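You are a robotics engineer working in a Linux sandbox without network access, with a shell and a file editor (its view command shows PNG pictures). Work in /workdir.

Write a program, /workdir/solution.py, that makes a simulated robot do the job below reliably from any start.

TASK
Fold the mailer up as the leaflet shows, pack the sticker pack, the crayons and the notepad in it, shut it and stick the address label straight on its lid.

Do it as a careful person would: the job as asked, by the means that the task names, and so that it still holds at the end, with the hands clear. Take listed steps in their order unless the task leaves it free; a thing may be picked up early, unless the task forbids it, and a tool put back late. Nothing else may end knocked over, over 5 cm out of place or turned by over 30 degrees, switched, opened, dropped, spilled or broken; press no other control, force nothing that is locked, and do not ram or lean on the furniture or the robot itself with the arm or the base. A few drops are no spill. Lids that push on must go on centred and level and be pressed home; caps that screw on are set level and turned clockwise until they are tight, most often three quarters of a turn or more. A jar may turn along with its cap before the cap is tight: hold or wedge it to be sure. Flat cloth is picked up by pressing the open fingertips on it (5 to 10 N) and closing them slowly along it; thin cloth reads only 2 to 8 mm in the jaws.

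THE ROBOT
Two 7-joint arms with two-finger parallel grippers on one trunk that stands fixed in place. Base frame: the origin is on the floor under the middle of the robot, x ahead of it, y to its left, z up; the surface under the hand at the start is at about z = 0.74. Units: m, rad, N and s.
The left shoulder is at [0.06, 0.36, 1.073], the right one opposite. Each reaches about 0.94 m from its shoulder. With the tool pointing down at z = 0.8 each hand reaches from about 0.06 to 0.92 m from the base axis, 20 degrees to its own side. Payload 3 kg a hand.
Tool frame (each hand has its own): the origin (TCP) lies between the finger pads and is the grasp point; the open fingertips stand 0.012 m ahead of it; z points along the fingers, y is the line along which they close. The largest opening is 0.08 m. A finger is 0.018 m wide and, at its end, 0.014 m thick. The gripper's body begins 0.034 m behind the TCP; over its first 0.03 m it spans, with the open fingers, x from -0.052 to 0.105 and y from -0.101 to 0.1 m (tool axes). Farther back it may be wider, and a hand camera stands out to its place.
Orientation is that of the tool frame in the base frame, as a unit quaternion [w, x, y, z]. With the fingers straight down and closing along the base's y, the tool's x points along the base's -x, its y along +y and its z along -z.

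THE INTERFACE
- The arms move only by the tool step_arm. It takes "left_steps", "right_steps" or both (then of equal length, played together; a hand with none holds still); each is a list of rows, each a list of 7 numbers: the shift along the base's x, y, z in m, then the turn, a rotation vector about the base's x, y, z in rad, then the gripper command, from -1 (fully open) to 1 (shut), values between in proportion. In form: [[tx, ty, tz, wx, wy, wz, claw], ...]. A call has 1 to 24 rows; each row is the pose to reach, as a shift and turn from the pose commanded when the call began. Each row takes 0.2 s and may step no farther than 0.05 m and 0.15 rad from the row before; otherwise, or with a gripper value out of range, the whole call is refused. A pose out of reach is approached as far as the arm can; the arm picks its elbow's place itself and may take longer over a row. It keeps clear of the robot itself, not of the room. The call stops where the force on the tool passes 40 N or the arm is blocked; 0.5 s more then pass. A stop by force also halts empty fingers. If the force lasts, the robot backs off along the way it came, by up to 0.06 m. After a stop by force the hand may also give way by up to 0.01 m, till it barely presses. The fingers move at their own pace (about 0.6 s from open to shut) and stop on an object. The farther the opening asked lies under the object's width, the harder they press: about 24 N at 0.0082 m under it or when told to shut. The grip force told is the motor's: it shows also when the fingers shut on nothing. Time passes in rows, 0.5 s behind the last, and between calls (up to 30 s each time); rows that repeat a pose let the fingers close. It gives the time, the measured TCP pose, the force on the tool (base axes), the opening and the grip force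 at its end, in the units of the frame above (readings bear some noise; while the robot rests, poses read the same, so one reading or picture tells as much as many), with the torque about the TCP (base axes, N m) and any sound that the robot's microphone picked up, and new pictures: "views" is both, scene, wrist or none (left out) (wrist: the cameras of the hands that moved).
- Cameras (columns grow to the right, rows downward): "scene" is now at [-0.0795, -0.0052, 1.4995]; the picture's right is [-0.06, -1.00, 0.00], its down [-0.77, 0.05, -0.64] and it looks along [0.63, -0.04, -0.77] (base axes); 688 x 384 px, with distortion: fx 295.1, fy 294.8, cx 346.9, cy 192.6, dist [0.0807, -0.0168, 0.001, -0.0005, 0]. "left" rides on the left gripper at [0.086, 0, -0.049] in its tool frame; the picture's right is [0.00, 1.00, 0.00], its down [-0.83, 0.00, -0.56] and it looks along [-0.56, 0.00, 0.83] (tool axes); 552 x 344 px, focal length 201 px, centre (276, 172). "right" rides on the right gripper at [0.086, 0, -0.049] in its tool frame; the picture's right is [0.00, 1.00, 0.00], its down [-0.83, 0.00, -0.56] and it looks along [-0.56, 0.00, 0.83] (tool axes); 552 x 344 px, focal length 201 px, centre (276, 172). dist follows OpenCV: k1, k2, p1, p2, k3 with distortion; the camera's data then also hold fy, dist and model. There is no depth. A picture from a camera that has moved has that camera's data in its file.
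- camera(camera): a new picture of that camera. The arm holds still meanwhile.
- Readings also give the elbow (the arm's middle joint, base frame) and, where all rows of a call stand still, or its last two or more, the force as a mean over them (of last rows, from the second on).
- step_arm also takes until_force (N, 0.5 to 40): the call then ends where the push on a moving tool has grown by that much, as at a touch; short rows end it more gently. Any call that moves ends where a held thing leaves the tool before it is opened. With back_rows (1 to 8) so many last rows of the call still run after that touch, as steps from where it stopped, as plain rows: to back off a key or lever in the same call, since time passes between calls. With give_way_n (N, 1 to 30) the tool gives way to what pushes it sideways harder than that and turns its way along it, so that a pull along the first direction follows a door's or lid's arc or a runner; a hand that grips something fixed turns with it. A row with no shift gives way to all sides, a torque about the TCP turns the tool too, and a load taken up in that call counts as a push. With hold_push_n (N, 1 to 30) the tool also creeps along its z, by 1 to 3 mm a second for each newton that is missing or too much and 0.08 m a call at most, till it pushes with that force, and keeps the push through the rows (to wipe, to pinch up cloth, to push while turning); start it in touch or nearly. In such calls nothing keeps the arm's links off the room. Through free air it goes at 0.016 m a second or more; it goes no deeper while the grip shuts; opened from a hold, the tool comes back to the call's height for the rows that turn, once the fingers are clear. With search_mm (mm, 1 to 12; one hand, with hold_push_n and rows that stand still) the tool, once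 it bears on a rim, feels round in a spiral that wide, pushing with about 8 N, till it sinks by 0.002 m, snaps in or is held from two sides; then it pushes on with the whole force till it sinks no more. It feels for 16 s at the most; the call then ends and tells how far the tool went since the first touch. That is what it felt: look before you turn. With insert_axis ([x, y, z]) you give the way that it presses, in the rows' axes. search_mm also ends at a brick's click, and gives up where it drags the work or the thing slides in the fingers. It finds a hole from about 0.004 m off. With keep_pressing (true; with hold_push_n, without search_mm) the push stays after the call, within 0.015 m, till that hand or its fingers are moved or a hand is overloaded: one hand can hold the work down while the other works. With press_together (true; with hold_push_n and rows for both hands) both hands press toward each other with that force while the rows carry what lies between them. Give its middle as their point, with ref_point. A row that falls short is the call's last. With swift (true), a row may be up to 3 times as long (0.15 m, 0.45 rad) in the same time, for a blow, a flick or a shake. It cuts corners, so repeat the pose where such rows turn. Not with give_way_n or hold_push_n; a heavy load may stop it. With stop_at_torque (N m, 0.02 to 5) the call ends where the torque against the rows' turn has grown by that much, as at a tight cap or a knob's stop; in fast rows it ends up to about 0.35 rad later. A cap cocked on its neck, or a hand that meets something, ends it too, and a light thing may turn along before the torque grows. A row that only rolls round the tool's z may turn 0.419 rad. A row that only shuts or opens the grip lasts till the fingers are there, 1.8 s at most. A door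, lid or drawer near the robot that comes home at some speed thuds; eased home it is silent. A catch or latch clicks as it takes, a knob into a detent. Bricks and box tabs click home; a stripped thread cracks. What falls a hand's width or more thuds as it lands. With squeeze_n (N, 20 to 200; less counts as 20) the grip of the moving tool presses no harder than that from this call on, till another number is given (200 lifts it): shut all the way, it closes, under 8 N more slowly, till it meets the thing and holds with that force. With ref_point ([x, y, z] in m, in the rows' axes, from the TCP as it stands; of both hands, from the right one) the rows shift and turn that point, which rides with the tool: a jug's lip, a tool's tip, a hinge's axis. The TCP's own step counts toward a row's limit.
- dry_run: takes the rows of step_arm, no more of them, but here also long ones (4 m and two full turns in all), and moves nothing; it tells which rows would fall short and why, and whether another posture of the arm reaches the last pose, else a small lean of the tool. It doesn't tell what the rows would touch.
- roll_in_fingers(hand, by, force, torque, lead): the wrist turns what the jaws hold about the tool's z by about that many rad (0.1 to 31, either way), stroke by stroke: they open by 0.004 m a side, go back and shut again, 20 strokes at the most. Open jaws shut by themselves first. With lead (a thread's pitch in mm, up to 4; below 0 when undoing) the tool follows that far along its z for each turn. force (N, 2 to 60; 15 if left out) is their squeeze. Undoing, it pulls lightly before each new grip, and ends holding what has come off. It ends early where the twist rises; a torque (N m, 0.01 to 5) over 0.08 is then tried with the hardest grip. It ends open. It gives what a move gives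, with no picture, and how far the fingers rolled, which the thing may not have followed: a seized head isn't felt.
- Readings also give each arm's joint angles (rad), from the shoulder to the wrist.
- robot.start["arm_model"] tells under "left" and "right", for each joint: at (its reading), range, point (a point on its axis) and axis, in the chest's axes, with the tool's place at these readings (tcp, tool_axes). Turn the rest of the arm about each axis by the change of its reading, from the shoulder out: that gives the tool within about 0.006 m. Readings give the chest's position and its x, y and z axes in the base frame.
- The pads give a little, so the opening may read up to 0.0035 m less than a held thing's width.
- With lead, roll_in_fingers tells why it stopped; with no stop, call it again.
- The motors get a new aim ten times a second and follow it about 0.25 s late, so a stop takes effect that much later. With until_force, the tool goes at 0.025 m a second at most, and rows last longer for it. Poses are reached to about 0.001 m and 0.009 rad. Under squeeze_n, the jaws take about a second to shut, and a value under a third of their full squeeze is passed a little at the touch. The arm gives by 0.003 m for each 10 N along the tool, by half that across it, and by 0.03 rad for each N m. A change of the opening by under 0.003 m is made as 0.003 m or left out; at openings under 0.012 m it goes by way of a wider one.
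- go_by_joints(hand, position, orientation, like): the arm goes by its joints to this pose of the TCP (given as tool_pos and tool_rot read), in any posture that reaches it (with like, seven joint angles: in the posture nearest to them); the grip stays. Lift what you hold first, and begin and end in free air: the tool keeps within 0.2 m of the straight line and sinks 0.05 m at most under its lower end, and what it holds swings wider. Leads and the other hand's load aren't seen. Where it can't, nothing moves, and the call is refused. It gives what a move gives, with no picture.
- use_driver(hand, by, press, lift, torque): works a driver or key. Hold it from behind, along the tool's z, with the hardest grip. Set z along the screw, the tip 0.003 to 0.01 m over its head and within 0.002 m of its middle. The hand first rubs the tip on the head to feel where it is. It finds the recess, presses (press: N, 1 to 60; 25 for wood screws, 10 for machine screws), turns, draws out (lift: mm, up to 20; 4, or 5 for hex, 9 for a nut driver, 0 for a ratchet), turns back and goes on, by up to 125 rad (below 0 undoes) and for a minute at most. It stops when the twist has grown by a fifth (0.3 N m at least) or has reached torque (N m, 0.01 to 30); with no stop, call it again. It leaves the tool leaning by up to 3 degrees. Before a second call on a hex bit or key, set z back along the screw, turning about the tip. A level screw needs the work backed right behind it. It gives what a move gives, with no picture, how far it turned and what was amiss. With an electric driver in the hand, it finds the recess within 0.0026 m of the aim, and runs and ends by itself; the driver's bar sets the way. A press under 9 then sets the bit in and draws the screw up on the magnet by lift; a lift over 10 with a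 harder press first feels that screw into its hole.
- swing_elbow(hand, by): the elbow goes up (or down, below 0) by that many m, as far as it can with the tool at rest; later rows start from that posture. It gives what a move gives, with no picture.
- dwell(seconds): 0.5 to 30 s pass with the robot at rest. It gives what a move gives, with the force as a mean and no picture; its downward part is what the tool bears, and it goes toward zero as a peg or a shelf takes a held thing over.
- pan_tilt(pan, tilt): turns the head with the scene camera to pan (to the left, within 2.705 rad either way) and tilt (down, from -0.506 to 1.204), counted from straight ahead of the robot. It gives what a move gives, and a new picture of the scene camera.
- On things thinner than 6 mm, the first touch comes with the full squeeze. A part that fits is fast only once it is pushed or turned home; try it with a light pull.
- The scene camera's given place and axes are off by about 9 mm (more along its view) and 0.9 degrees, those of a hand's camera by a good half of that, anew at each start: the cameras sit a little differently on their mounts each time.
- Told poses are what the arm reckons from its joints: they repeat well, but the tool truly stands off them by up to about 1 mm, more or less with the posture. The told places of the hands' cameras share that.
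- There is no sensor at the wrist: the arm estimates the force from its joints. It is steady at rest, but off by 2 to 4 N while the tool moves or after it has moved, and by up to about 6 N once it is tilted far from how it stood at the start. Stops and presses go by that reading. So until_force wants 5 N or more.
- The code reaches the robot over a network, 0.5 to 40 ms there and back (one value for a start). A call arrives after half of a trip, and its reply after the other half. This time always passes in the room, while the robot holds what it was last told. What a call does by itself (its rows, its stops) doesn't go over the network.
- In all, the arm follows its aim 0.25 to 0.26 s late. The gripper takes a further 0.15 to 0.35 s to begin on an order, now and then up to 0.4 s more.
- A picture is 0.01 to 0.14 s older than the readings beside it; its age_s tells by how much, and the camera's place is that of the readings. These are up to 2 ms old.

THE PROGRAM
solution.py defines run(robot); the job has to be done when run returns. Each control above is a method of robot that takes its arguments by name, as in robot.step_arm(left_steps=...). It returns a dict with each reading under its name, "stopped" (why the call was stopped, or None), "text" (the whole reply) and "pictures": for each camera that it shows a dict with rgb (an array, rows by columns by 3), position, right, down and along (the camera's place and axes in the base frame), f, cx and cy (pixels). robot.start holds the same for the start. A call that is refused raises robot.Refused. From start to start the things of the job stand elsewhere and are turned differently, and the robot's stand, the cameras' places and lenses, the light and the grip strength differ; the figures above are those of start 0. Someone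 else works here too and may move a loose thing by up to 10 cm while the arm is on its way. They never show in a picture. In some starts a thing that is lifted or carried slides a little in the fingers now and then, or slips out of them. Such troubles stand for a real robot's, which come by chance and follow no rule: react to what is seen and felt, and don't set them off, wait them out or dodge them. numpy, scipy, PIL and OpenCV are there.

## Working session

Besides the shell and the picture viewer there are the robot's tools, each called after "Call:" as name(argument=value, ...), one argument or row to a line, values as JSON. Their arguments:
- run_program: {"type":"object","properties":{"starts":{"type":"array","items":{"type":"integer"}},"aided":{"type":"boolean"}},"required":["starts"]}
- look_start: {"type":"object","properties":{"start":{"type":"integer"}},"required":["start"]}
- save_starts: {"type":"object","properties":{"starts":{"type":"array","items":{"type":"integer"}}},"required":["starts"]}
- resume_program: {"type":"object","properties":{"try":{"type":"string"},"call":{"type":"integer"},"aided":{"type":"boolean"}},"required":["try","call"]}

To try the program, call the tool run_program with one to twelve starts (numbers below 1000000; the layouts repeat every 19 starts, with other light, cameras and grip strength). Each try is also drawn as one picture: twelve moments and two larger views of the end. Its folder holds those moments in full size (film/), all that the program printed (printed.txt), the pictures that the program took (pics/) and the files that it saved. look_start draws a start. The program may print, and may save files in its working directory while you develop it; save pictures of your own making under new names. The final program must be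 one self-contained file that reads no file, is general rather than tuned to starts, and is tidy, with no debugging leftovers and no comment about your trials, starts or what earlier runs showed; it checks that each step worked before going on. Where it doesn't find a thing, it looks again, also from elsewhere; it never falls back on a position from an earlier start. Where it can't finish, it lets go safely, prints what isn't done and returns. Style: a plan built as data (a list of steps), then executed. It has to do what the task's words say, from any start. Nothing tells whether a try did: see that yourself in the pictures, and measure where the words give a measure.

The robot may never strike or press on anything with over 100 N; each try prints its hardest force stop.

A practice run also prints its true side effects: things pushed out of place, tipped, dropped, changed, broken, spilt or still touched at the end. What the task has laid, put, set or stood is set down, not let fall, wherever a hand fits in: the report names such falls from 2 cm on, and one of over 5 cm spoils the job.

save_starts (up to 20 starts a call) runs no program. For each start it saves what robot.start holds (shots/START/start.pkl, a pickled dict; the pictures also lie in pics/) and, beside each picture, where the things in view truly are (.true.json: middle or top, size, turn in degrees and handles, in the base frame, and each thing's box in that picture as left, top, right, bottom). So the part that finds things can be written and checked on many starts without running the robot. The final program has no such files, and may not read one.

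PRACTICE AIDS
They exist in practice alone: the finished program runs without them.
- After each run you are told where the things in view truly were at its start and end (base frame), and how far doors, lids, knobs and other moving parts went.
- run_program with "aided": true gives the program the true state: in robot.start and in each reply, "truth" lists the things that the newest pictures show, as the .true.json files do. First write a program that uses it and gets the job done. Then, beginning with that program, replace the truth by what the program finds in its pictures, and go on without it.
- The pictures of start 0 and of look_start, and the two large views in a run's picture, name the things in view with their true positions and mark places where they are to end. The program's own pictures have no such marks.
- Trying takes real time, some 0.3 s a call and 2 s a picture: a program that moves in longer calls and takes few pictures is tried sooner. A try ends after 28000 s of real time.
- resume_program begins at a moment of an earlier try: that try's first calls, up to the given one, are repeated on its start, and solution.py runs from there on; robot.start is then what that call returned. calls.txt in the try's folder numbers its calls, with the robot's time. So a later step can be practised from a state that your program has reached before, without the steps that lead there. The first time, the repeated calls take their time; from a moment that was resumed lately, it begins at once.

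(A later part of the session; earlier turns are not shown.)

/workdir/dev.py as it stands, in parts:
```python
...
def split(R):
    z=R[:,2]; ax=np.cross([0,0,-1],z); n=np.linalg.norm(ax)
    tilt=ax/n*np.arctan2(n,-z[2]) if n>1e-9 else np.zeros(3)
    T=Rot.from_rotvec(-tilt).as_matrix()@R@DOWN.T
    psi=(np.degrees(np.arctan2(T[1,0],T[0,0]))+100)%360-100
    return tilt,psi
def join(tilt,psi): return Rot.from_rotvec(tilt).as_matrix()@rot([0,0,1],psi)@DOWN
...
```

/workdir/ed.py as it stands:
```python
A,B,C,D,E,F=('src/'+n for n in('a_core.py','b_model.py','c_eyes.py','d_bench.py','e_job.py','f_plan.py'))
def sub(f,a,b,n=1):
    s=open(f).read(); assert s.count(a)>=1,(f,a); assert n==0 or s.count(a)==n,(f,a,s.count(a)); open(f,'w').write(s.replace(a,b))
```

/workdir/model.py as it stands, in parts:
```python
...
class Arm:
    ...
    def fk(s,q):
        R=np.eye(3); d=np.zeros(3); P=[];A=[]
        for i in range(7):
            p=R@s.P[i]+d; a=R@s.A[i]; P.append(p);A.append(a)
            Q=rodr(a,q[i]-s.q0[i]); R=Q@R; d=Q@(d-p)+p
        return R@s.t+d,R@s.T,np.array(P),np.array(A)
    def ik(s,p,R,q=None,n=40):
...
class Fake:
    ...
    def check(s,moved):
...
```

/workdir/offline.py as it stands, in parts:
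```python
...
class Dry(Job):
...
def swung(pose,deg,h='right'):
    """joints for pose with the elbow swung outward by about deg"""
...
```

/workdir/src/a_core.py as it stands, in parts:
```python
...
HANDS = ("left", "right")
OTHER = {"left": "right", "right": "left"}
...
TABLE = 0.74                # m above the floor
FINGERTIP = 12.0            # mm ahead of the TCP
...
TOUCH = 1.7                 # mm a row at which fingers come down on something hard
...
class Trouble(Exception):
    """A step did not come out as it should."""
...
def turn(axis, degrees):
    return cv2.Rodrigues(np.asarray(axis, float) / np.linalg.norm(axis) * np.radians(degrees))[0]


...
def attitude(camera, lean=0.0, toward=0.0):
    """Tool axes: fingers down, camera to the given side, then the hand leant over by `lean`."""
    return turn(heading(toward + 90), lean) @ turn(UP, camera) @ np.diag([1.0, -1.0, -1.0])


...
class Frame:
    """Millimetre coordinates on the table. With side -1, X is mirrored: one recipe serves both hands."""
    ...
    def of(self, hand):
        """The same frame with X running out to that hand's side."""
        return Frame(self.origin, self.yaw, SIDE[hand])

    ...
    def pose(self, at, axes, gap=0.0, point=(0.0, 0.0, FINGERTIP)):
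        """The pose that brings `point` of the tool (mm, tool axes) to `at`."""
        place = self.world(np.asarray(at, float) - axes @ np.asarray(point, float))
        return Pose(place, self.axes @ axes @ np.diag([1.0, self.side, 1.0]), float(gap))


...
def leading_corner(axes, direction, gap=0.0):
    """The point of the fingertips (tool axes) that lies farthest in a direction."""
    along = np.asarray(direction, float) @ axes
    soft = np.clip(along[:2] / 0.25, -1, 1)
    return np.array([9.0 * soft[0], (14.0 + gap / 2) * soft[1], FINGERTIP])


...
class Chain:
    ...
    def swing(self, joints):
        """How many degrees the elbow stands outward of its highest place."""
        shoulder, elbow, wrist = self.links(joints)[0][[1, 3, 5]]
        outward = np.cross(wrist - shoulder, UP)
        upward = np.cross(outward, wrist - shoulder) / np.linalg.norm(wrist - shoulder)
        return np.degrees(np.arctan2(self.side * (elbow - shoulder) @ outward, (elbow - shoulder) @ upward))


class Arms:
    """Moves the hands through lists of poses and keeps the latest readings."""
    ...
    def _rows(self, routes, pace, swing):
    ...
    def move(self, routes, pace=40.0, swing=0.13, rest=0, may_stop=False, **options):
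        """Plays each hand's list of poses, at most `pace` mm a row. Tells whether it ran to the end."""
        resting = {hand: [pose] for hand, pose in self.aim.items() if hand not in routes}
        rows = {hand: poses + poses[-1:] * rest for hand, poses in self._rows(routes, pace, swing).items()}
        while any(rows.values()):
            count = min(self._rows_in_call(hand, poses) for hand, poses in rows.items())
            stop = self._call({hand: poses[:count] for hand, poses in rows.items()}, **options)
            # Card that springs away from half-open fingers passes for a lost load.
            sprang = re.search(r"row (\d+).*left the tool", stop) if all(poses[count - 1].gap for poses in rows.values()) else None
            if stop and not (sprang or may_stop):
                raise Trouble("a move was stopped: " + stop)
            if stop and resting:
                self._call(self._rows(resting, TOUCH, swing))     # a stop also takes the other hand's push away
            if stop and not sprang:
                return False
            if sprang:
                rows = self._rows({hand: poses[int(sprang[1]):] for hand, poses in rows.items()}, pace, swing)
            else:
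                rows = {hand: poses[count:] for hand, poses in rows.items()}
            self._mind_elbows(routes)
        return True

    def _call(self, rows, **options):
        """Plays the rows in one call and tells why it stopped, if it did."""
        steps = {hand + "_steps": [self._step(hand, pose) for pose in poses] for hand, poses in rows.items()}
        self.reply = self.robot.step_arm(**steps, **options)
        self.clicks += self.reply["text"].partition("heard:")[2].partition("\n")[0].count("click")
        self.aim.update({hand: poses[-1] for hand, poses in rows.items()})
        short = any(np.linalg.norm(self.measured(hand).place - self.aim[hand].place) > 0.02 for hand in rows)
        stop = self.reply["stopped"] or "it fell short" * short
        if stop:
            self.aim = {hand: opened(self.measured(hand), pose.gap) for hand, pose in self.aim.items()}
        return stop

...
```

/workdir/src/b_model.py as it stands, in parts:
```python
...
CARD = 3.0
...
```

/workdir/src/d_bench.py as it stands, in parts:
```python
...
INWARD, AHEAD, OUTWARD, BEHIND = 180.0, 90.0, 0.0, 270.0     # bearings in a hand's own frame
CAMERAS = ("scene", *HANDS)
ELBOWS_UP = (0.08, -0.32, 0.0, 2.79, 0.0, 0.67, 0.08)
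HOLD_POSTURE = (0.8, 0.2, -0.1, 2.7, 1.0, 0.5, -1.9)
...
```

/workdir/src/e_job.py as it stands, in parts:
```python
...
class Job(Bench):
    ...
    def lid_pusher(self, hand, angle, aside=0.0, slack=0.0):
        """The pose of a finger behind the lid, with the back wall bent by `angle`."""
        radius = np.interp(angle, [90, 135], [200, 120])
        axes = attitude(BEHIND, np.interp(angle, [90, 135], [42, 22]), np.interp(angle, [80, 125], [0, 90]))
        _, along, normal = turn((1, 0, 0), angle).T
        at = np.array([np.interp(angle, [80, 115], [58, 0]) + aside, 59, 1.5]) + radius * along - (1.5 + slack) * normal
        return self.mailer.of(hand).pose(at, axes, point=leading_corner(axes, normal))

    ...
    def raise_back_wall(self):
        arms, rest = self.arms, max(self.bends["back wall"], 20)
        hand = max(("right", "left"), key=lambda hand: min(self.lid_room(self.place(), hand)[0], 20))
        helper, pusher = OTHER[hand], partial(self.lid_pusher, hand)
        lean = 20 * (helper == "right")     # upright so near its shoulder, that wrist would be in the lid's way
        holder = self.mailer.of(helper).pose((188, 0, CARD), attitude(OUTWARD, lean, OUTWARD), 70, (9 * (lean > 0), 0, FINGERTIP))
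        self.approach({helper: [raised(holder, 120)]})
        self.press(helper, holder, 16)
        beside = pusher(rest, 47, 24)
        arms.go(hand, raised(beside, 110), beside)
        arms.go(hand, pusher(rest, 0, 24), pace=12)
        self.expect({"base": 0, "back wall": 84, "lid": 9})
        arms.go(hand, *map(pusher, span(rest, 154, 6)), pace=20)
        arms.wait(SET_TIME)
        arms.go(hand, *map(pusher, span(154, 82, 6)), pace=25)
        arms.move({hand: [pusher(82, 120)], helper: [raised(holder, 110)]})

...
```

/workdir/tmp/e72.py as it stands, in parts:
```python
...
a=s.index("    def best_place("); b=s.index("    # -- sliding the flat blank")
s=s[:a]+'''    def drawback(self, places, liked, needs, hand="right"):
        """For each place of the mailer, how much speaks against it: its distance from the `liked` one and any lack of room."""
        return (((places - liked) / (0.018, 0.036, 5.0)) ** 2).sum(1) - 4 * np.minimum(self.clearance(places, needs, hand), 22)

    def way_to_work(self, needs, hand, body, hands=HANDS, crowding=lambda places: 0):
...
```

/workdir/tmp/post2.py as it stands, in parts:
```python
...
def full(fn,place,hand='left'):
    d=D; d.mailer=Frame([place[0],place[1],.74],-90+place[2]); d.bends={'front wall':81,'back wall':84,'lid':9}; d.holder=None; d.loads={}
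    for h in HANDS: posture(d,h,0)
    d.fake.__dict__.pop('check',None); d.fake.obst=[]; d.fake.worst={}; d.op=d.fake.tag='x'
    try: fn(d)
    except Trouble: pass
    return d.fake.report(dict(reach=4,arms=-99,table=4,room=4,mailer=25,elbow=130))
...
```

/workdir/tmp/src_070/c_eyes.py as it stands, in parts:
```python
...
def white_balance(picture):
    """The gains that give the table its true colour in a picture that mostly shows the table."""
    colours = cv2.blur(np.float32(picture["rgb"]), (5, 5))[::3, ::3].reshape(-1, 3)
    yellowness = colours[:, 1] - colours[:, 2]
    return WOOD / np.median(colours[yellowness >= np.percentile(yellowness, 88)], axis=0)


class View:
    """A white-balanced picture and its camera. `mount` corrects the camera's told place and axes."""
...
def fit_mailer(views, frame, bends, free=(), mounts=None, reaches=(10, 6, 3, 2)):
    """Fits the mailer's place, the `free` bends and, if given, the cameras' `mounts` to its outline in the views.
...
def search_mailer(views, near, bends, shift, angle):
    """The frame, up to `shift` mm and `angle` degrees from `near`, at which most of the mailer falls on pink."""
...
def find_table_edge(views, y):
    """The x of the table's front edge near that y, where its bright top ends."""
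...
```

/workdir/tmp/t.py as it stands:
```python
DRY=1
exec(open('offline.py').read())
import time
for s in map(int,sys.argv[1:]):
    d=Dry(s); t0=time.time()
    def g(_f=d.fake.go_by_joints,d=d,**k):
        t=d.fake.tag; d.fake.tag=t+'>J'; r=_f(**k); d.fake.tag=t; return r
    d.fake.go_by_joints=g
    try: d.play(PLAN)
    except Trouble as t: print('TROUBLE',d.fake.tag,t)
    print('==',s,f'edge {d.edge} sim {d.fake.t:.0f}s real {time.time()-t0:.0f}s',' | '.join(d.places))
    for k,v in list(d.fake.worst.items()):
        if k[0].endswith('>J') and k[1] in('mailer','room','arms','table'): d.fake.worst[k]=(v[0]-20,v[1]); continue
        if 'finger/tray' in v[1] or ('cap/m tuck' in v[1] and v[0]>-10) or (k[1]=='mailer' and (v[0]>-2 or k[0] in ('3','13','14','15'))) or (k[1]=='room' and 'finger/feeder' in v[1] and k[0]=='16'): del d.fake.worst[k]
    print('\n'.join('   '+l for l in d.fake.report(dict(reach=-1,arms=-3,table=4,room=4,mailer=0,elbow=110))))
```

```bash
cd /workdir && grep -n "class Fake" -A75 model.py | cut -c1-220; sed -n 1,60p model.py | grep -n "def \|caps\|radius" | cut -c1-200; cat tmp/all.sh
```

```text
64:class Fake:
65-    class Refused(Exception): pass
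66-    def __init__(s,start=0,obstacles=()):
67-        st=pickle.load(open(f'/workdir/shots/{start}/start.pkl','rb')); s.start=st
68-        s.arm={h:Arm(h) for h in ('left','right')}; s.w={h:80 for h in s.arm}; s.p={};s.R={}
69-        for h,a in s.arm.items():
70-            a.q=np.array(st[h+'_joint angles']); s.p[h],s.R[h]=a.fk(a.q)[:2]
71-        s.obst=list(obstacles)+[('stand',np.array([-.03,0,.64]),np.eye(3),np.array([.2,.6,.1]))]
72-        s.t=0; s.worst={}; s.tag=''; s.extra=None; s.trace=[]
73-    def cloud(s,h):
74-        P,n=hand_points(s.w[h]); P=P@s.R[h].T+s.p[h]; r=np.zeros(len(P)); caps=s.arm[h].capsules()
75-        C=np.vstack([np.linspace(a,b,6) for _,a,b,_ in caps])
76-        return np.vstack([P,C]),np.r_[r,np.repeat([c[3] for c in caps],6)],np.r_[n,np.repeat([c[0] for c in caps],6)],caps
77-    def note(s,kind,v,what):
78-        k=(s.tag,kind)
79-        if k not in s.worst or v<s.worst[k][0]: s.worst[k]=(v,what)
80-    def check(s,moved):
81-        C={h:s.cloud(h) for h in s.arm}
82-        P,r,n,_=C['left']; Q=(P-s.p['right'])@s.R['right']
83-        for name,d in [(m,sd_box(Q,c,h)) for m,c,h in hand_boxes(s.w['right'])]+[(m,sd_cap(P,a,b,q)) for m,a,b,q in C['right'][3]]:
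84-            i=np.argmin(d-r); s.note('arms',1000*(d-r)[i],f'{n[i]}/{name}')
85-        for h in moved:
86-            P,r,n,_=C[h]; body=n!='finger'
87-            on=P[:,0]>s.edge; z=np.where(on&body,P[:,2]-r-.74,1); i=np.argmin(z); s.note('table',1000*z[i],f'{h[0]} {n[i]}')
88-            for name,c,R,half in s.obst+(s.extra() if s.extra else []):
89-                d=sd_box((P-c)@R,0,half)-r
90-                if name.startswith('m ') and not s.tag.endswith('>J'): d=np.where(body,d,1)
91-                if name=='leaflet' and getattr(s,'room',None): d=np.where((P[:,2]-r<1.0)&(P[:,0]>.6)&(np.abs(P[:,1]+.03)<.27),s.room.gap(P[:,:2],2)/1000-r,1)
92-                if name=='stand': d=np.where((n=='upper'),1,d)
93-                i=np.argmin(d); s.note('mailer' if name.startswith('m ') else 'room',1000*d[i],f'{h[0]} {n[i]}/{name}')
94-    edge=0.24
95-    def reply(s):
96-        r={'stopped':None,'text':'','time':round(s.t,1),'pictures':{}}
97-        for h in s.arm:
98-            r[h+'_tool_pos']=s.p[h].copy(); r[h+'_tool_rot']=np.roll(Rot.from_matrix(s.R[h]).as_quat(),1)
99-            r[h+'_wrist_force']=np.zeros(3); r[h+'_grip_force']=0; r[h+'_opening']=max(3,s.w[h]+(10 if round(s.w[h],3) in(40,36) else 0))/1000; r[h+'_joint angles']=s.arm[h].q.copy(); r[h+'_elbow']=s.arm[h].fk(s.arm[h
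100-        return r
101-    def step_arm(s,left_steps=None,right_steps=None,**k):
102-        rows={h:r for h,r in (('left',left_steps),('right',right_steps)) if r}; base={h:(s.p[h],s.R[h]) for h in rows}
103-        for i in range(len(next(iter(rows.values())))):
104-            change=False
105-            for h,r in rows.items():
106-                if i and r[i]==r[i-1]: continue
107-                change=True
108-                s.p[h]=base[h][0]+r[i][:3]; s.R[h]=Rot.from_rotvec(r[i][3:6]).as_matrix()@base[h][1]; s.w[h]=(1-r[i][6])*40
109-                a=s.arm[h]; a.q,e=a.ik(s.p[h],s.R[h]); m=np.minimum(a.q-a.lim[:,0],a.lim[:,1]-a.q)
110-                s.note('reach',np.degrees(m.min()) if e<1e-3 else -1000*e,f'{h[0]} j{m.argmin()+1}')
111-            if change: s.check(rows); s.note('elbow',640-1000*s.arm['left'].fk(s.arm['left'].q)[2][3][1],'')
112-            s.t+=.2
113-        s.t+=.5; return {**s.reply(),'text':'heard: click, click' if k.get('squeeze_n')==20 else ''}
114-    def go_by_joints(s,hand,position,orientation,like=None):
115-        a=s.arm[hand]; p=np.array(position); R=Rot.from_quat(np.roll(orientation,-1)).as_matrix()
116-        q,e=a.ik(p,R,np.array(like),200); q0=a.q.copy()
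117-        for t in np.linspace(0,1,14)[1:]:
118-            a.q=q0+(q-q0)*t; s.p[hand],s.R[hand]=a.fk(a.q)[:2]; s.check([hand])
119-        s.p[hand],s.R[hand]=p,R; s.t+=3; return s.reply()
120-    def swing_elbow(s,hand,by):
121-        a=s.arm[hand]; c=s.chains[hand]
122-        if abs(c.swing(a.q))>10: a.q=swung(a,c,10*np.sign(c.swing(a.q)))
123-        s.t+=2; s.swings=getattr(s,'swings',0)+1; return s.reply()
124-    def dwell(s,seconds): s.t+=seconds; return s.reply()
125-    def report(s,limits=dict(reach=3,arms=15,table=6,room=10,mailer=3,elbow=160),everything=False):
126-        out=[]
127-        for tag in dict.fromkeys(k[0] for k in s.worst):
128-            L=[f'{k[1]} {v[0]:.0f} ({v[1]})' for k,v in s.worst.items() if k[0]==tag and (everything or v[0]<limits[k[1]])]
129-            if L: out.append(f'{tag}: '+', '.join(L))
130-        return out
131-def swung(a,c,deg):
132-    q=a.q.copy(); p,R=a.fk(q)[:2]
133-    for i in range(200):
134-        d=deg-c.swing(q)
135-        if abs(d)<.7: break
136-        t,T,P,A=a.fk(q); n=np.linalg.svd(np.vstack([np.cross(A,t-P).T,A.T]))[2][-1]
137-        n*=np.sign((c.swing(q+1e-3*n)-c.swing(q))*d); q2=q+n*.03
138-        if np.any((q2<a.lim[:,0]+.03)|(q2>a.lim[:,1]-.03)): break
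139-        q=q2
6:def rodr(a,t):
9:    def __init__(s,h):
14:    def fk(s,q):
20:    def ik(s,p,R,q=None,n=40):
39:    def capsules(s):
45:def hand_boxes(w):
50:def box_points(c,h):
54:def hand_points(w):
60:def sd_box(P,c,h):
cd /workdir; (python3 tmp/t.py 0 1 2 3 4 5 6 7 8 > tmp/o_a.txt 2>&1 & python3 tmp/t.py 9 10 11 12 13 14 15 16 17 18 > tmp/o_b.txt 2>&1; wait); cat tmp/o_a.txt tmp/o_b.txt
```

```bash
cd /workdir && for d in runs/070_start* runs/076_start*; do s=${d##*start}; echo "$s L$((s%19)) $(grep -B1 -m1 '^== 3' $d/log.txt | grep -o 'at [^[]*') $(awk '/^== 3/{c++} c==1' $d/full.txt | grep -m1 -o 'press:[0-9]* l [^ ]* .*| r [^ ]*' | awk '{print $3,$NF}') $(awk '/^== 3/{c++} c==1' $d/full.txt | awk '/^== 4/{exit} /other arm/{n++} END{print n+0}')"; done
```

```text
40 L2 at 0.384,-0.026,-0  -330,34,200 179,0,11 0
41 L3 at 0.435,-0.028,-1  -329,-19,200 179,0,12 0
42 L4 at 0.378,-0.068,-4  -188,-0,8 327,66,200 0
43 L5 at 0.336,-0.108,-1  -188,-0,8 331,88,200 0
45 L7 at 0.432,-0.141,-1  -410,-18,200 179,0,11 0
46 L8 at 0.432,-0.068,-5  -188,-0,8 330,14,200 0
47 L9 at 0.380,-0.056,-2  -329,31,200 180,1,10 0
48 L10 at 0.436,-0.088,-0  -188,-1,8 331,-14,200 0
50 L12 at 0.434,-0.081,0  -188,0,8 332,-17,200 0
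52 L14 at 0.382,-0.132,-3  -403,19,200 180,1,11 0
53 L15 at 0.338,-0.100,-3  -188,0,9 327,98,200 0
54 L16 at 0.383,-0.107,-4  -380,12,200 180,0,12 0
57 L0 at 0.381,-0.065,1  -188,0,8 331,34,200 0
58 L1 at 0.529,-0.039,-3  -326,-73,200 179,-0,11 0
59 L2 at 0.384,-0.040,-2  -330,26,200 180,1,12 0
62 L5   0
63 L6 at 0.432,-0.020,-5  -188,-1,8 331,14,200 0
64 L7 at 0.429,-0.139,0  -410,-8,200 179,0,11 2
68 L11 at 0.436,-0.049,-1  -188,-0,8 331,-13,200 0
70 L13 at 0.486,-0.050,0  -188,-0,8 332,-57,200 0
71 L14 at 0.380,-0.131,-1  -402,33,200 180,1,11 0
73 L16 at 0.380,-0.107,-3  -378,21,200 180,0,11 2
74 L17 at 0.382,-0.066,-1  -189,-0,8 331,45,200 0
75 L18 at 0.484,-0.042,1  -188,-0,9 330,-60,200 0
```

```bash
cd /workdir && sed -n 39,49p model.py | cut -c1-260; cat > tmp/arms3.py <<'EOF'
exec(open('offline.py').read())
import re
for d in ['070_start40','070_start45','070_start52','070_start54','076_start58','076_start64','076_start71','076_start73','076_start57','076_start74','070_start43']:
    L=open(f'runs/{d}/full.txt').read().split('== 3')[1].split('\n')
    k=next((i for i,l in enumerate(L) if 'other arm' in l),None) or next(i for i,l in enumerate(L) if 'dwell' in l)
    q=[np.array(list(map(float,x.split()))) for x in re.findall(r'\[([^]]*)\]',L[k+1])]
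    f=model.Fake(0)
    for h,qq in zip(HANDS,q): f.arm[h].q=qq; f.p[h],f.R[h]=f.arm[h].fk(qq)[:2]
    f.w={'left':0,'right':70}; f.check([])
    ch=Arms(f).chains
    print(d,q[0],q[1],f.worst[('','arms')],[round(ch[h].swing(qq)) for h,qq in zip(HANDS,q)],np.round(f.arm['right'].fk(q[1])[2][3],2),np.round(f.arm['left'].fk(q[0])[2][[3,5]],2).tolist())
EOF
python3 tmp/arms3.py | cut -c1-250
```

```text
    def capsules(s):
        t,T,P,A=s.fk(s.q); z=T[:,2]; tip=t+0.012*z
        y5=A[5]*(1 if s.h=='right' else -1); w=P[4]; f=A[4]*np.sign(A[4]@(w-P[3]))
        e5=w-0.384*f; j7=tip-0.219*z
        return [('upper',P[0],P[2],.075),('elbow',P[3]-.06*A[3],P[3]+.06*A[3],.062),('fore',e5,w-.22*f,.062),
                ('bar',w-.2*f+.04*y5,w+.09*y5,.04),('cap',w+.07*y5,w,.05),('l6',w,j7,.048),('j7',tip-.19*z,tip-.258*z,.045),('l7',tip-.155*z,tip-.16*z,.05)]
def hand_boxes(w):
    """(name, centre, half) in the tool frame, m"""
    B=[('slab',(0,0,-46),(20,104,12)),('slab',(0,0,-88),(30,104,30)),('box',(-40,0,-73),(12,17,23)),('cam',(97,0,-73),(20,21,22)),('strut',(42,0,-98),(14,6,8)),('strut',(68,0,-86),(14,6,8))]
    for g in (1,-1): B+=[('finger',(0,g*(w/2+7),2),(9,7,10)),('finger',(0,g*(w/2+12),-21),(9,12,13))]
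    return [(n,np.array(c)/1000,np.array(h)/1000) for n,c,h in B]
070_start40 [ 1.   0.4 -0.1  2.3  0.5  0.8  0.5] [ 2.6 -0.5 -2.3  2.8  0.2 -0.1 -1.6] (np.float64(30.54806148267666), 'slab/box') [-2, 23] [ 0.26 -0.41  1.32] [[0.17, 0.2, 1.33], [0.33, 0.02, 1.02]]
070_start45 [ 1.1  0.7 -0.2  1.8  0.5  1.   0.5] [ 2.5 -0.4 -2.5  2.7  0.7  0.1 -2.3] (np.float64(58.45954033868872), 'slab/cap') [-7, 14] [ 0.24 -0.43  1.34] [[0.19, 0.13, 1.26], [0.4, -0.09, 1.01]]
070_start52 [ 1.2  0.6 -0.2  1.9  0.5  0.9  0.5] [ 2.2 -0.5 -2.3  2.9  0.1 -0.1 -1.8] (np.float64(10.922176388644713), 'slab/cap') [-6, 24] [ 0.23 -0.49  1.32] [[0.16, 0.14, 1.29], [0.34, -0.1, 1.03]]
070_start54 [ 1.2  0.6 -0.2  2.   0.5  0.9  0.5] [ 2.3 -0.5 -2.3  2.9  0.1 -0.1 -1.7] (np.float64(17.889437754501845), 'slab/box') [-6, 24] [ 0.24 -0.47  1.32] [[0.16, 0.14, 1.29], [0.33, -0.08, 1.01]]
076_start58 [ 0.9  0.7 -0.3  1.8  0.5  1.1  0.3] [ 0.2  0.5  0.1  2.4  1.   0.3 -2.2] (np.float64(38.82635011339264), 'bar/bar') [-11, 3] [ 0.28 -0.31  1.31] [[0.24, 0.17, 1.26], [0.51, 0.02, 1.02]]
076_start64 [ 1.   0.6 -0.2  1.7  0.7  1.2  0.4] [ 0.3  0.4 -0.2  2.6  1.3  0.4 -2.7] (np.float64(4.989494840983447), 'slab/cap') [-6, -5] [ 0.25 -0.32  1.33] [[0.21, 0.16, 1.29], [0.45, -0.08, 1.1]]
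076_start71 [ 1.2  0.6 -0.2  2.   0.6  0.9  0.6] [ 2.2 -0.5 -2.3  2.9  0.1 -0.  -1.8] (np.float64(41.3960775478258), 'slab/box') [-6, 24] [ 0.23 -0.49  1.32] [[0.16, 0.14, 1.29], [0.33, -0.08, 1.01]]
076_start73 [ 1.1  0.5 -0.2  1.9  0.6  1.1  0.4] [ 0.9  0.4 -0.6  2.7  1.6  0.5 -2.8] (np.float64(-26.158906798276515), 'slab/cap') [-5, -13] [ 0.21 -0.24  1.34] [[0.18, 0.17, 1.31], [0.39, -0.08, 1.09]]
076_start57 [ 0.8  0.4 -0.1  2.7  0.4  0.1 -1.2] [ 1.   0.3 -0.2  2.5  0.5  0.7  0.3] (np.float64(29.17879461932122), 'bar/bar') [-2, -3] [ 0.17 -0.23  1.35] [[0.2, 0.22, 1.33], [0.29, 0.17, 0.95]]
076_start74 [ 0.8  0.4 -0.1  2.6  0.4  0.1 -1.3] [ 1.   0.3 -0.2  2.5  0.5  0.7  0.3] (np.float64(-0.773333442152524), 'bar/bar') [-2, -3] [ 0.17 -0.23  1.35] [[0.2, 0.22, 1.33], [0.32, 0.15, 0.96]]
070_start43 [ 0.9  0.4 -0.1  2.7  0.3  0.1 -1. ] [0.7 0.2 0.1 2.7 0.4 0.6 0.4] (np.float64(54.566510516616134), 'bar/bar') [-2, 1] [ 0.16 -0.26  1.37] [[0.19, 0.21, 1.33], [0.27, 0.15, 0.95]]
```

```bash
cd /workdir && cat > tmp/arms3.py <<'EOF'
DRY=1
exec(open('offline.py').read())
def test(hand,x,y,lean,endx,toward):
    d=Dry(0); f=d.fake; d.mailer=Frame((x,y,.74),-90); helper=OTHER[hand]; out=[]
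    holder=d.mailer.of(helper).pose((188,0,CARD),attitude(OUTWARD,lean,OUTWARD),70,(9*(lean>0),0,FINGERTIP))
    def pusher(angle):
        radius=np.interp(angle,[90,135],[200,120]); axes=attitude(BEHIND,np.interp(angle,[90,135],[42,22]),np.interp(angle,[80,125],[0,toward]))
        _,along,normal=turn((1,0,0),angle).T
        at=np.array([np.interp(angle,[80,115],[58,endx]),59,1.5])+radius*along-1.5*normal
        return d.mailer.of(hand).pose(at,axes,point=leading_corner(axes,normal))
    for sw in (-15,0,20):
        f.worst={}; a=f.arm[helper]; a.q,e=a.ik(holder.place,holder.axes,np.array(HOLD_POSTURE if lean else ELBOWS_UP),200); a.q=model.swung(a,d.arms.chains[helper],sw); f.p[helper],f.R[helper]=a.fk(a.q)[:2]; f.w={hand:0,helper:70}
        b=f.arm[hand]; b.q=np.array((.9,.2,-.2,2.2,1.2,.7,-.3))
        for an in (110,125,140,154):
            P=pusher(an); b.q,e=b.ik(P.place,P.axes,b.q,200); b.q=model.swung(b,d.arms.chains[hand],-6); f.p[hand],f.R[hand]=b.fk(b.q)[:2]; f.check([])
        v,w=f.worst[('','arms')]; out.append(f'{v:.0f} {w} j6={a.q[5]:.1f}')
    print(hand,x,y,lean,endx,toward,' | '.join(out))
for x,y in (.38,-.107),(.43,-.14),(.53,-.04):
    for lean,endx,tw in (20,0,90),(20,30,90),(30,0,90),(28,25,90),(28,25,60): test('left',x,y,lean,endx,tw)
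for x,y in (.38,-.066),(.336,-.108),(.486,-.05):
    for lean,endx,tw in (0,0,90),(0,25,90),(0,25,60),(10,25,90): test('right',x,y,lean,endx,tw)
EOF
python3 tmp/arms3.py | cut -c1-250
```

```text
left 0.38 -0.107 20 0 90 2 slab/cap j6=0.6 | 2 slab/cap j6=0.3 | -3 slab/bar j6=0.0
left 0.38 -0.107 20 30 90 31 slab/cap j6=0.6 | 31 slab/cap j6=0.3 | 26 slab/bar j6=0.0
left 0.38 -0.107 30 0 90 49 slab/cap j6=0.8 | 49 slab/cap j6=0.5 | 44 slab/cap j6=0.2
left 0.38 -0.107 28 25 90 65 slab/cap j6=0.7 | 64 slab/cap j6=0.5 | 59 slab/cap j6=0.2
left 0.38 -0.107 28 25 60 81 slab/cap j6=0.7 | 80 slab/cap j6=0.5 | 76 slab/cap j6=0.2
left 0.43 -0.14 20 0 90 0 slab/cap j6=0.6 | -3 slab/cap j6=0.4 | 27 slab/bar j6=0.1
left 0.43 -0.14 20 30 90 30 slab/cap j6=0.6 | 27 slab/cap j6=0.4 | 47 slab/bar j6=0.1
left 0.43 -0.14 30 0 90 47 slab/cap j6=0.8 | 44 slab/cap j6=0.6 | 40 slab/bar j6=0.3
left 0.43 -0.14 28 25 90 62 slab/cap j6=0.7 | 60 slab/cap j6=0.5 | 55 slab/bar j6=0.2
left 0.43 -0.14 28 25 60 79 slab/cap j6=0.7 | 77 slab/cap j6=0.5 | 72 slab/cap j6=0.2
left 0.53 -0.04 20 0 90 -2 slab/bar j6=0.6 | 6 slab/bar j6=0.4 | 48 slab/box j6=0.2
left 0.53 -0.04 20 30 90 25 slab/bar j6=0.6 | 31 slab/bar j6=0.4 | 73 bar/bar j6=0.2
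left 0.53 -0.04 30 0 90 40 slab/cap j6=0.8 | 40 slab/bar j6=0.6 | 48 slab/bar j6=0.3
left 0.53 -0.04 28 25 90 56 slab/cap j6=0.7 | 55 slab/bar j6=0.5 | 68 slab/bar j6=0.3
left 0.53 -0.04 28 25 60 72 slab/cap j6=0.7 | 72 slab/cap j6=0.5 | 77 slab/bar j6=0.3
right 0.38 -0.066 0 0 90 -26 bar/bar j6=0.3 | 32 box/slab j6=0.1 | 32 box/slab j6=0.4
right 0.38 -0.066 0 25 90 -10 bar/bar j6=0.3 | 57 box/slab j6=0.1 | 57 box/slab j6=0.4
right 0.38 -0.066 0 25 60 5 bar/bar j6=0.3 | 57 box/slab j6=0.1 | 57 box/slab j6=0.4
right 0.38 -0.066 10 25 90 -12 bar/bar j6=0.4 | -4 bar/bar j6=0.1 | 47 bar/bar j6=-0.0
right 0.336 -0.108 0 0 90 -15 bar/bar j6=0.3 | 32 box/slab j6=0.1 | 32 box/slab j6=0.4
right 0.336 -0.108 0 25 90 0 bar/bar j6=0.3 | 57 box/slab j6=0.1 | 57 box/slab j6=0.4
right 0.336 -0.108 0 25 60 18 bar/bar j6=0.3 | 57 box/slab j6=0.1 | 57 box/slab j6=0.4
right 0.336 -0.108 10 25 90 -15 bar/bar j6=0.3 | -8 bar/bar j6=0.1 | 36 bar/bar j6=-0.1
right 0.486 -0.05 0 0 90 -16 bar/bar j6=0.4 | 32 box/slab j6=0.2 | 32 box/slab j6=0.4
right 0.486 -0.05 0 25 90 -1 bar/bar j6=0.4 | 57 box/slab j6=0.2 | 57 box/slab j6=0.4
right 0.486 -0.05 0 25 60 16 bar/bar j6=0.4 | 57 box/slab j6=0.2 | 57 box/slab j6=0.4
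right 0.486 -0.05 10 25 90 -8 bar/bar j6=0.4 | 14 bar/bar j6=0.2 | 62 box/slab j6=0.2
```

```bash
cd /workdir && cat > tmp/e1.py <<'EOF'
exec(open('ed.py').read())
sub(E,'np.interp(angle, [80, 115], [58, 0])','np.interp(angle, [80, 115], [58, 32])')
sub(E,'lean = 20 * (helper','lean = 24 * (helper')
sub(A,'''        while any(rows.values()):
''','''        way = {hand: [self.aim[hand], *poses] for hand, poses in rows.items()}
        while any(rows.values()):
''')
sub(A,'''            if stop and not (sprang or may_stop):
                raise Trouble("a move was stopped: " + stop)
            if stop and resting:
                self._call(self._rows(resting, TOUCH, swing))     # a stop also takes the other hand's push away
''','''            if stop and resting:
                self._call(self._rows(resting, TOUCH, swing))     # a stop also takes the other hand's push away
            if stop and not (sprang or may_stop):
                self._retrace(way, pace, swing)
                raise Trouble("a move was stopped: " + stop)
''')
sub(A,'''    def _call(self, rows, **options):''','''    def _retrace(self, way, pace, swing):
        """Takes the hands back through the poses by which they have come."""
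        apart = sum(np.linalg.norm([pose.place - self.aim[hand].place for pose in poses], axis=1) for hand, poses in way.items())
        self.move({hand: poses[apart.argmin()::-1] for hand, poses in way.items()}, pace, swing, may_stop=True)

    def _call(self, rows, **options):''')
EOF
python3 tmp/e1.py; ls runs/076_start62/pics | grep png | tr '\n' ' '; ls *.py tmp/*.py | tr '\n' ' '; cat runs/076_start62/pics/$(ls runs/076_start62/pics | grep json | grep -v true | sed -n 5p) | cut -c1-600
```

```text
000_left.png 000_right.png 000_scene.png 002_scene.png 003_scene.png 004_left.png 005_right.png 009_left.png 010_right.png 015_left.png 016_right.png 030_scene.png 031_scene.png 032_left.png 033_right.png 037_left.png 038_right.png 043_left.png 044_right.png 057_scene.png 058_scene.png 059_left.png 060_right.png 064_left.png 065_right.png 071_left.png 072_right.png crop.py dev.py ed.py edge_probe.py harness.py model.py offline.py probe.py show.py solution.py tmp/arms3.py tmp/blk.py tmp/body.py tmp/chk.py tmp/clamp.py tmp/d_ops_old.py tmp/e.py tmp/e1.py tmp/e71.py tmp/e72.py tmp/e_job_057.py tmp/e_job_061.py tmp/e_job_062.py tmp/e_job_066.py tmp/ed1.py tmp/ed2.py tmp/foot.py tmp/g1.py tmp/g2.py tmp/g3.py tmp/lay.py tmp/lay2.py tmp/o1.py tmp/o2.py tmp/outline.py tmp/p.py tmp/plan.py tmp/post.py tmp/post2.py tmp/post3.py tmp/reg.py tmp/roomv.py tmp/s.py tmp/s1.py tmp/s2.py tmp/scenes.py tmp/shut.py tmp/t.py tmp/t2.py tmp/t3.py tmp/t4.py tmp/t5.py tmp/t6.py tmp/t7.py tmp/tr.py tmp/u.py tmp/w1.py tmp/wall.py tmp/way.py tmp/way5.py tools_montage.py viz.py vt.py {"position": [-0.0818, 0.0, 1.4964], "right": [0.0001, -1.0, 0.0], "down": [-0.7955, -0.0001, -0.606], "along": [0.606, 0.0001, -0.7955], "f": 297.0, "cx": 346.9, "cy": 192.6, "fy": 296.7, "dist": [0.0807, -0.0168, 0.001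, -0.0005, 0], "model": "radial", "age_s": 0.052}
```

```bash
cd /workdir && cat > tmp/surv.py <<'EOF'
import sys,json,glob
from PIL import Image
exec(''.join(open(f).read() for f in sorted(glob.glob('src/[a-f]_*.py'))))
def pic(f):
    p=json.load(open(f[:-4]+'.json')); p['rgb']=np.array(Image.open(f).convert('RGB')); return p
def survey(run,skip=0):
    fs=sorted(glob.glob(f'runs/{run}/pics/*.png'))[3:]; fs=fs[8*skip+1:8*skip+8]
    mounts={c:np.zeros(6) for c in CAMERAS}; gains={}; views=[]
    for f in fs:
        c=f.split('_')[-1][:-4]; p=pic(f); gains.setdefault(c,white_balance(p)); views.append(View(c,p,mounts[c],gains[c]))
    guesses=[search_mailer(views[:3],Frame((0.5,0,TABLE),yaw),{},240,30) for yaw in range(0,360,60)]
    fits=[fit_mailer(views[:3],g,{},mounts=mounts,reaches=(14,10,6,3)) for g in guesses]
    m=max(fits,key=lambda f:f[2])[0]
    m,_,share=fit_mailer(views,m,{},mounts=mounts,reaches=(14,10,6,3,2,2))
    return views,m,share,fits,mounts
if __name__=='__main__':
    views,m,share,fits,mounts=survey(sys.argv[1])
    print([round(f[2],2) for f in fits],m.origin,m.yaw,share,{c:np.round(v,1).tolist() for c,v in mounts.items()})
    print([find_table_edge([v],m.origin[1]) for v in views],find_table_edge(views,m.origin[1]))
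    ims=[cv2.resize(np.uint8(np.clip(v.rgb,0,255)),(480,290)) for v in views]+[np.zeros((290,480,3),np.uint8)]*2
    Image.fromarray(np.vstack([np.hstack(ims[k:k+3]) for k in (0,3,6)])).save('tmp/a.png')
EOF
python3 tmp/surv.py 076_start62
```

```text
[np.float64(0.22), np.float64(0.14), np.float64(0.16), np.float64(0.15), np.float64(0.99), np.float64(0.98)] [ 0.43560013 -0.17019366  0.74      ] 288.2278839297825 0.9634055265123226 {'scene': [0.5, 1.9, 5.7, 0.2, -0.0, -0.0], 'left': [-2.3, 2.5, -0.8, 0.1, -0.2, 0.4], 'right': [1.1, -1.9, 7.8, -0.3, 0.3, 0.3]}
[np.float64(0.2404948527146799), None, None, np.float64(0.2409715079063484), np.float64(0.2405987642718699), np.float64(0.22551434467878256), np.float64(0.22748055616456692)] None
```

View /workdir/tmp/a.png

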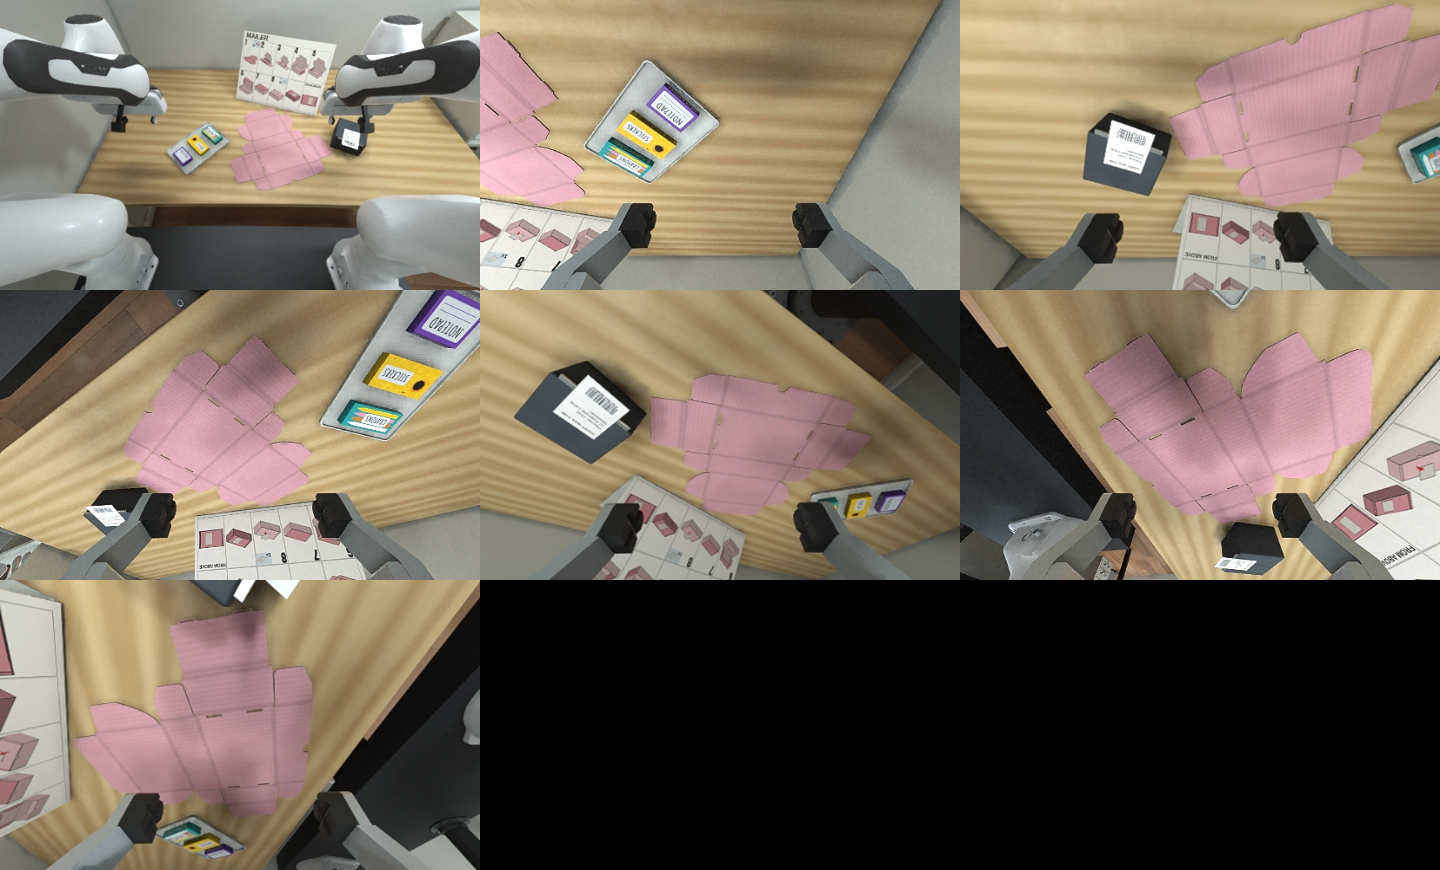

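```bash
cd /workdir && cat > tmp/surv2.py <<'EOF'
import sys; sys.argv=['x']+sys.argv[1:]; __name__='m'
exec(open('tmp/surv.py').read())
EDGE=[.29,.44,.29,.34,.29,.24,.34,.34,.34,.29,.34,.34,.34,.39,.29,.24,.29,.29,.39]
for d in sys.argv[1:]:
    s=int(d.split('start')[1]); views,m,share,fits,mounts=survey(d[5:])
    print(s,s%19,round(share,2),[None if e is None else round(1000*(e-EDGE[s%19])) for e in [find_table_edge([v],m.origin[1]) for v in views]],flush=True)
EOF
(python3 tmp/surv2.py runs/076_start* > tmp/o_a.txt & python3 tmp/surv2.py runs/070_start* > tmp/o_b.txt; wait); cat tmp/o_a.txt tmp/o_b.txt
```

```text
57 0 0.97 [0, 2, 1, 1, 0, -57, -57]
58 1 0.97 [0, 0, 1, 1, 1, 1, 1]
59 2 0.97 [-1, 0, 1, 0, 0, 0, -57]
62 5 0.96 [0, None, None, 1, 1, -14, -13]
63 6 0.97 [-1, 0, 0, 0, 0, -1, -98]
64 7 0.97 [-1, -1, 0, 0, 0, -1, -100]
68 11 0.98 [0, 0, -1, 1, 0, 1, 0]
70 13 0.98 [0, 1, 0, 1, 0, 1, 1]
71 14 0.96 [0, 1, 1, 1, 0, -67, -66]
73 16 0.96 [0, 1, 1, 1, 1, 1, -61]
74 17 0.97 [0, 1, 1, 1, 1, -1, -61]
75 18 0.98 [1, 0, 1, 0, 1, 2, -147]
40 2 0.96 [-1, -1, 0, -1, 0, -61, -59]
41 3 0.96 [0, 0, 1, 0, 1, -106, -106]
42 4 0.97 [0, 1, 0, 1, 0, -1, -56]
43 5 0.97 [0, None, None, 1, 1, 1, -11]
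45 7 0.97 [1, 1, 1, 1, 2, 2, -93]
46 8 0.98 [0, 1, 0, 2, 1, 2, -101]
47 9 0.98 [0, 1, 1, 1, 0, -61, -61]
48 10 0.99 [1, 1, 1, 2, 2, 3, -93]
50 12 0.97 [0, 1, 1, 1, 1, 0, -107]
52 14 0.98 [-1, 0, 3, 0, 0, 0, -65]
53 15 0.98 [2, None, None, 2, 2, 2, -10]
54 16 0.97 [1, 3, 2, 2, 2, 4, -60]
```

```bash
cd /workdir && grep -v 'err\|^  #' runs/076_start71/log.txt | cut -c1-200 | grep -v click; grep '^  #' runs/076_start71/log.txt | cut -c1-42 | tr '\n' ' '; for f in runs/076_start71/pics/*scene.true.json; do python3 -c "
import json,sys
T={t['name']:t for t in json.load(open('$f'))['things']}
t=T.get('order tray') or T.get('notepad')
if t: print('$f'.split('/')[-1][:3],t['name'][:1],t['centre'][:2],t['yaw'])"; done | awk '{k=$2$3$4$5; if(k!=p)print; p=k}' | head -20
```

```text
== 0 find the things on the table (call 0, t=0)
== 1 lift the lid off the table (call 15, t=13)
23 t=22 slide:942 l -105,-19,7 F -1,1,2 o8.6 | r 85,8,6 F 1,0,6 o0.0 g32 stopped in row 13 (left hand): the force on the tool passed its limit at 40 N (the reading 
40 t=38 slide:942 l -111,-13,7 F 0,1,2 o0.4 | r 80,5,7 F 0,0,3 o0.0 g32 stopped in row 12 (left hand): the force on the tool passed its limit at 40 N (the reading 
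== 2 fold up the front wall (call 86, t=92)
== 3 fold up the back wall (call 110, t=145)
== 4 fold in the right ears (call 137, t=206)
161 t=238 fold_back_ear:1140 l -65,-58,39 F -1,1,1 o2.9 g45 | r 50,33,25 F -2,1,0 o4.7 stopped in row 6 (left hand): the force on the tool passed its limit at 40 N (the readings 
== 5 fold in the left ears (call 173, t=260)
== 6 roll the left side over the ears (call 214, t=322)
226 t=337 raise_side:1185 l -168,-42,53 F -0,-0,-0 o79.9 | r 66,-58,39 F -1,1,-0 o2.9 g45 stopped in row 6 (right hand): the force on the tool passed its limit at 40 N (the reading 
  TROUBLE a move was stopped: stopped in row 6 (right hand): the force on the tool passed its limit at 40 N (the readings are from after the stop); the commanded pose is now the measured one
== 6 roll the left side over the ears (call 236, t=351, AGAIN)
== 7 roll the right side over the ears (call 279, t=416)
== 8 stand the box clear of the tray (call 325, t=478)
== 9 pack the sticker pack (call 337, t=490)
== 10 pack the crayons (call 363, t=516)
== 11 pack the notepad (call 389, t=542)
== 12 stand the box clear for shutting (call 415, t=567)
== 13 fold in the left wing (call 415, t=567)
== 14 fold in the right wing (call 438, t=597)
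== 15 shut the lid (call 464, t=629)
502 t=680 shut_lid:1405 l -44,-23,75 F -1,1,1 o60.8 | r 330,-48,200 F -0,-1,1 o79.9 stopped in row 5 (left hand): the held thing left the tool; the commanded pose is now the  
== 16 stick the label on the lid (call 513, t=691)
  sight [-2.6  1.  -2.5] true [ 0.5  0.7 -0.1] y-0.3 t45
== 17 press the label down (call 554, t=753)
  sight [ 0.7  3.4 -0.1] true [ 2.4  3.3 -0.5] y1.7 t2
END call 601 t=798 []
  #31 t=29 at 0.407,-0.104,-7 [0.96]  || M   #47 t=47 at 0.390,-0.121,-2 [0.97]  || M   #63 t=62 at 0.377,-0.132,2 [0.97]  || M[   #86 t=92 at 0.375,-0.133,1 [0.98] BW:19    #110 t=145 at 0.380,-0.131,-1 [0.82] FW:   #137 t=206 at 0.379,-0.132,0 [0.8] BW:83   #151 t=223 at 0.423,0.001,25 [0.98] BW:7   #173 t=260 at 0.423,0.001,25 [0.98] RBE:   #180 t=270 at 0.423,0.001,25 [0.9] BW:67   #194 t=287 at 0.472,-0.072,-5 [0.94] BW:   #214 t=322 at 0.472,-0.071,-5 [0.96] LBE   #219 t=327 at 0.424,-0.041,10 [0.97] BW:   #236 t=351 at 0.424,-0.042,10 [0.9] BW:7   #248 t=362 at 0.425,-0.043,10 [0.96] BW:   #279 t=416 at 0.427,-0.044,10 [0.94] LOW   #286 t=424 at 0.426,-0.044,10 [0.96] BW:   #300 t=437 at 0.472,-0.001,0 [0.97] BW:8   #325 t=478 at 0.471,0.001,1 [0.97] ROW:8   #330 t=481 at 0.472,-0.018,0 [0.97] BW:8   #337 t=490 at 0.472,-0.019,-0 [0.97] BW:   #363 t=516 at 0.473,-0.024,-1 [0.95] BW:   #389 t=542 at 0.472,-0.021,-1 [0.97] BW:   #415 t=567 at 0.472,-0.023,-0 [0.97] BW:   #438 t=597 at 0.472,-0.023,-0 [0.96] LLW   #464 t=629 at 0.471,-0.023,-0 [0.95] RLW   #513 t=691 at 0.471,-0.024,0 [0.96] TF:9   #601 t=798 at 0.470,-0.024,0 [0.96] TF:9 Traceback (most recent call last):
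  File "<string>", line 3, in <module>
    T={t['name']:t for t in json.load(open('runs/076_start71/pics/*scene.true.json'))['things']}
                                      ~~~~^^^^^^^^^^^^^^^^^^^^^^^^^^^^^^^^^^^^^^^^^^
FileNotFoundError: [Errno 2] No such file or directory: 'runs/076_start71/pics/*scene.true.json'
```

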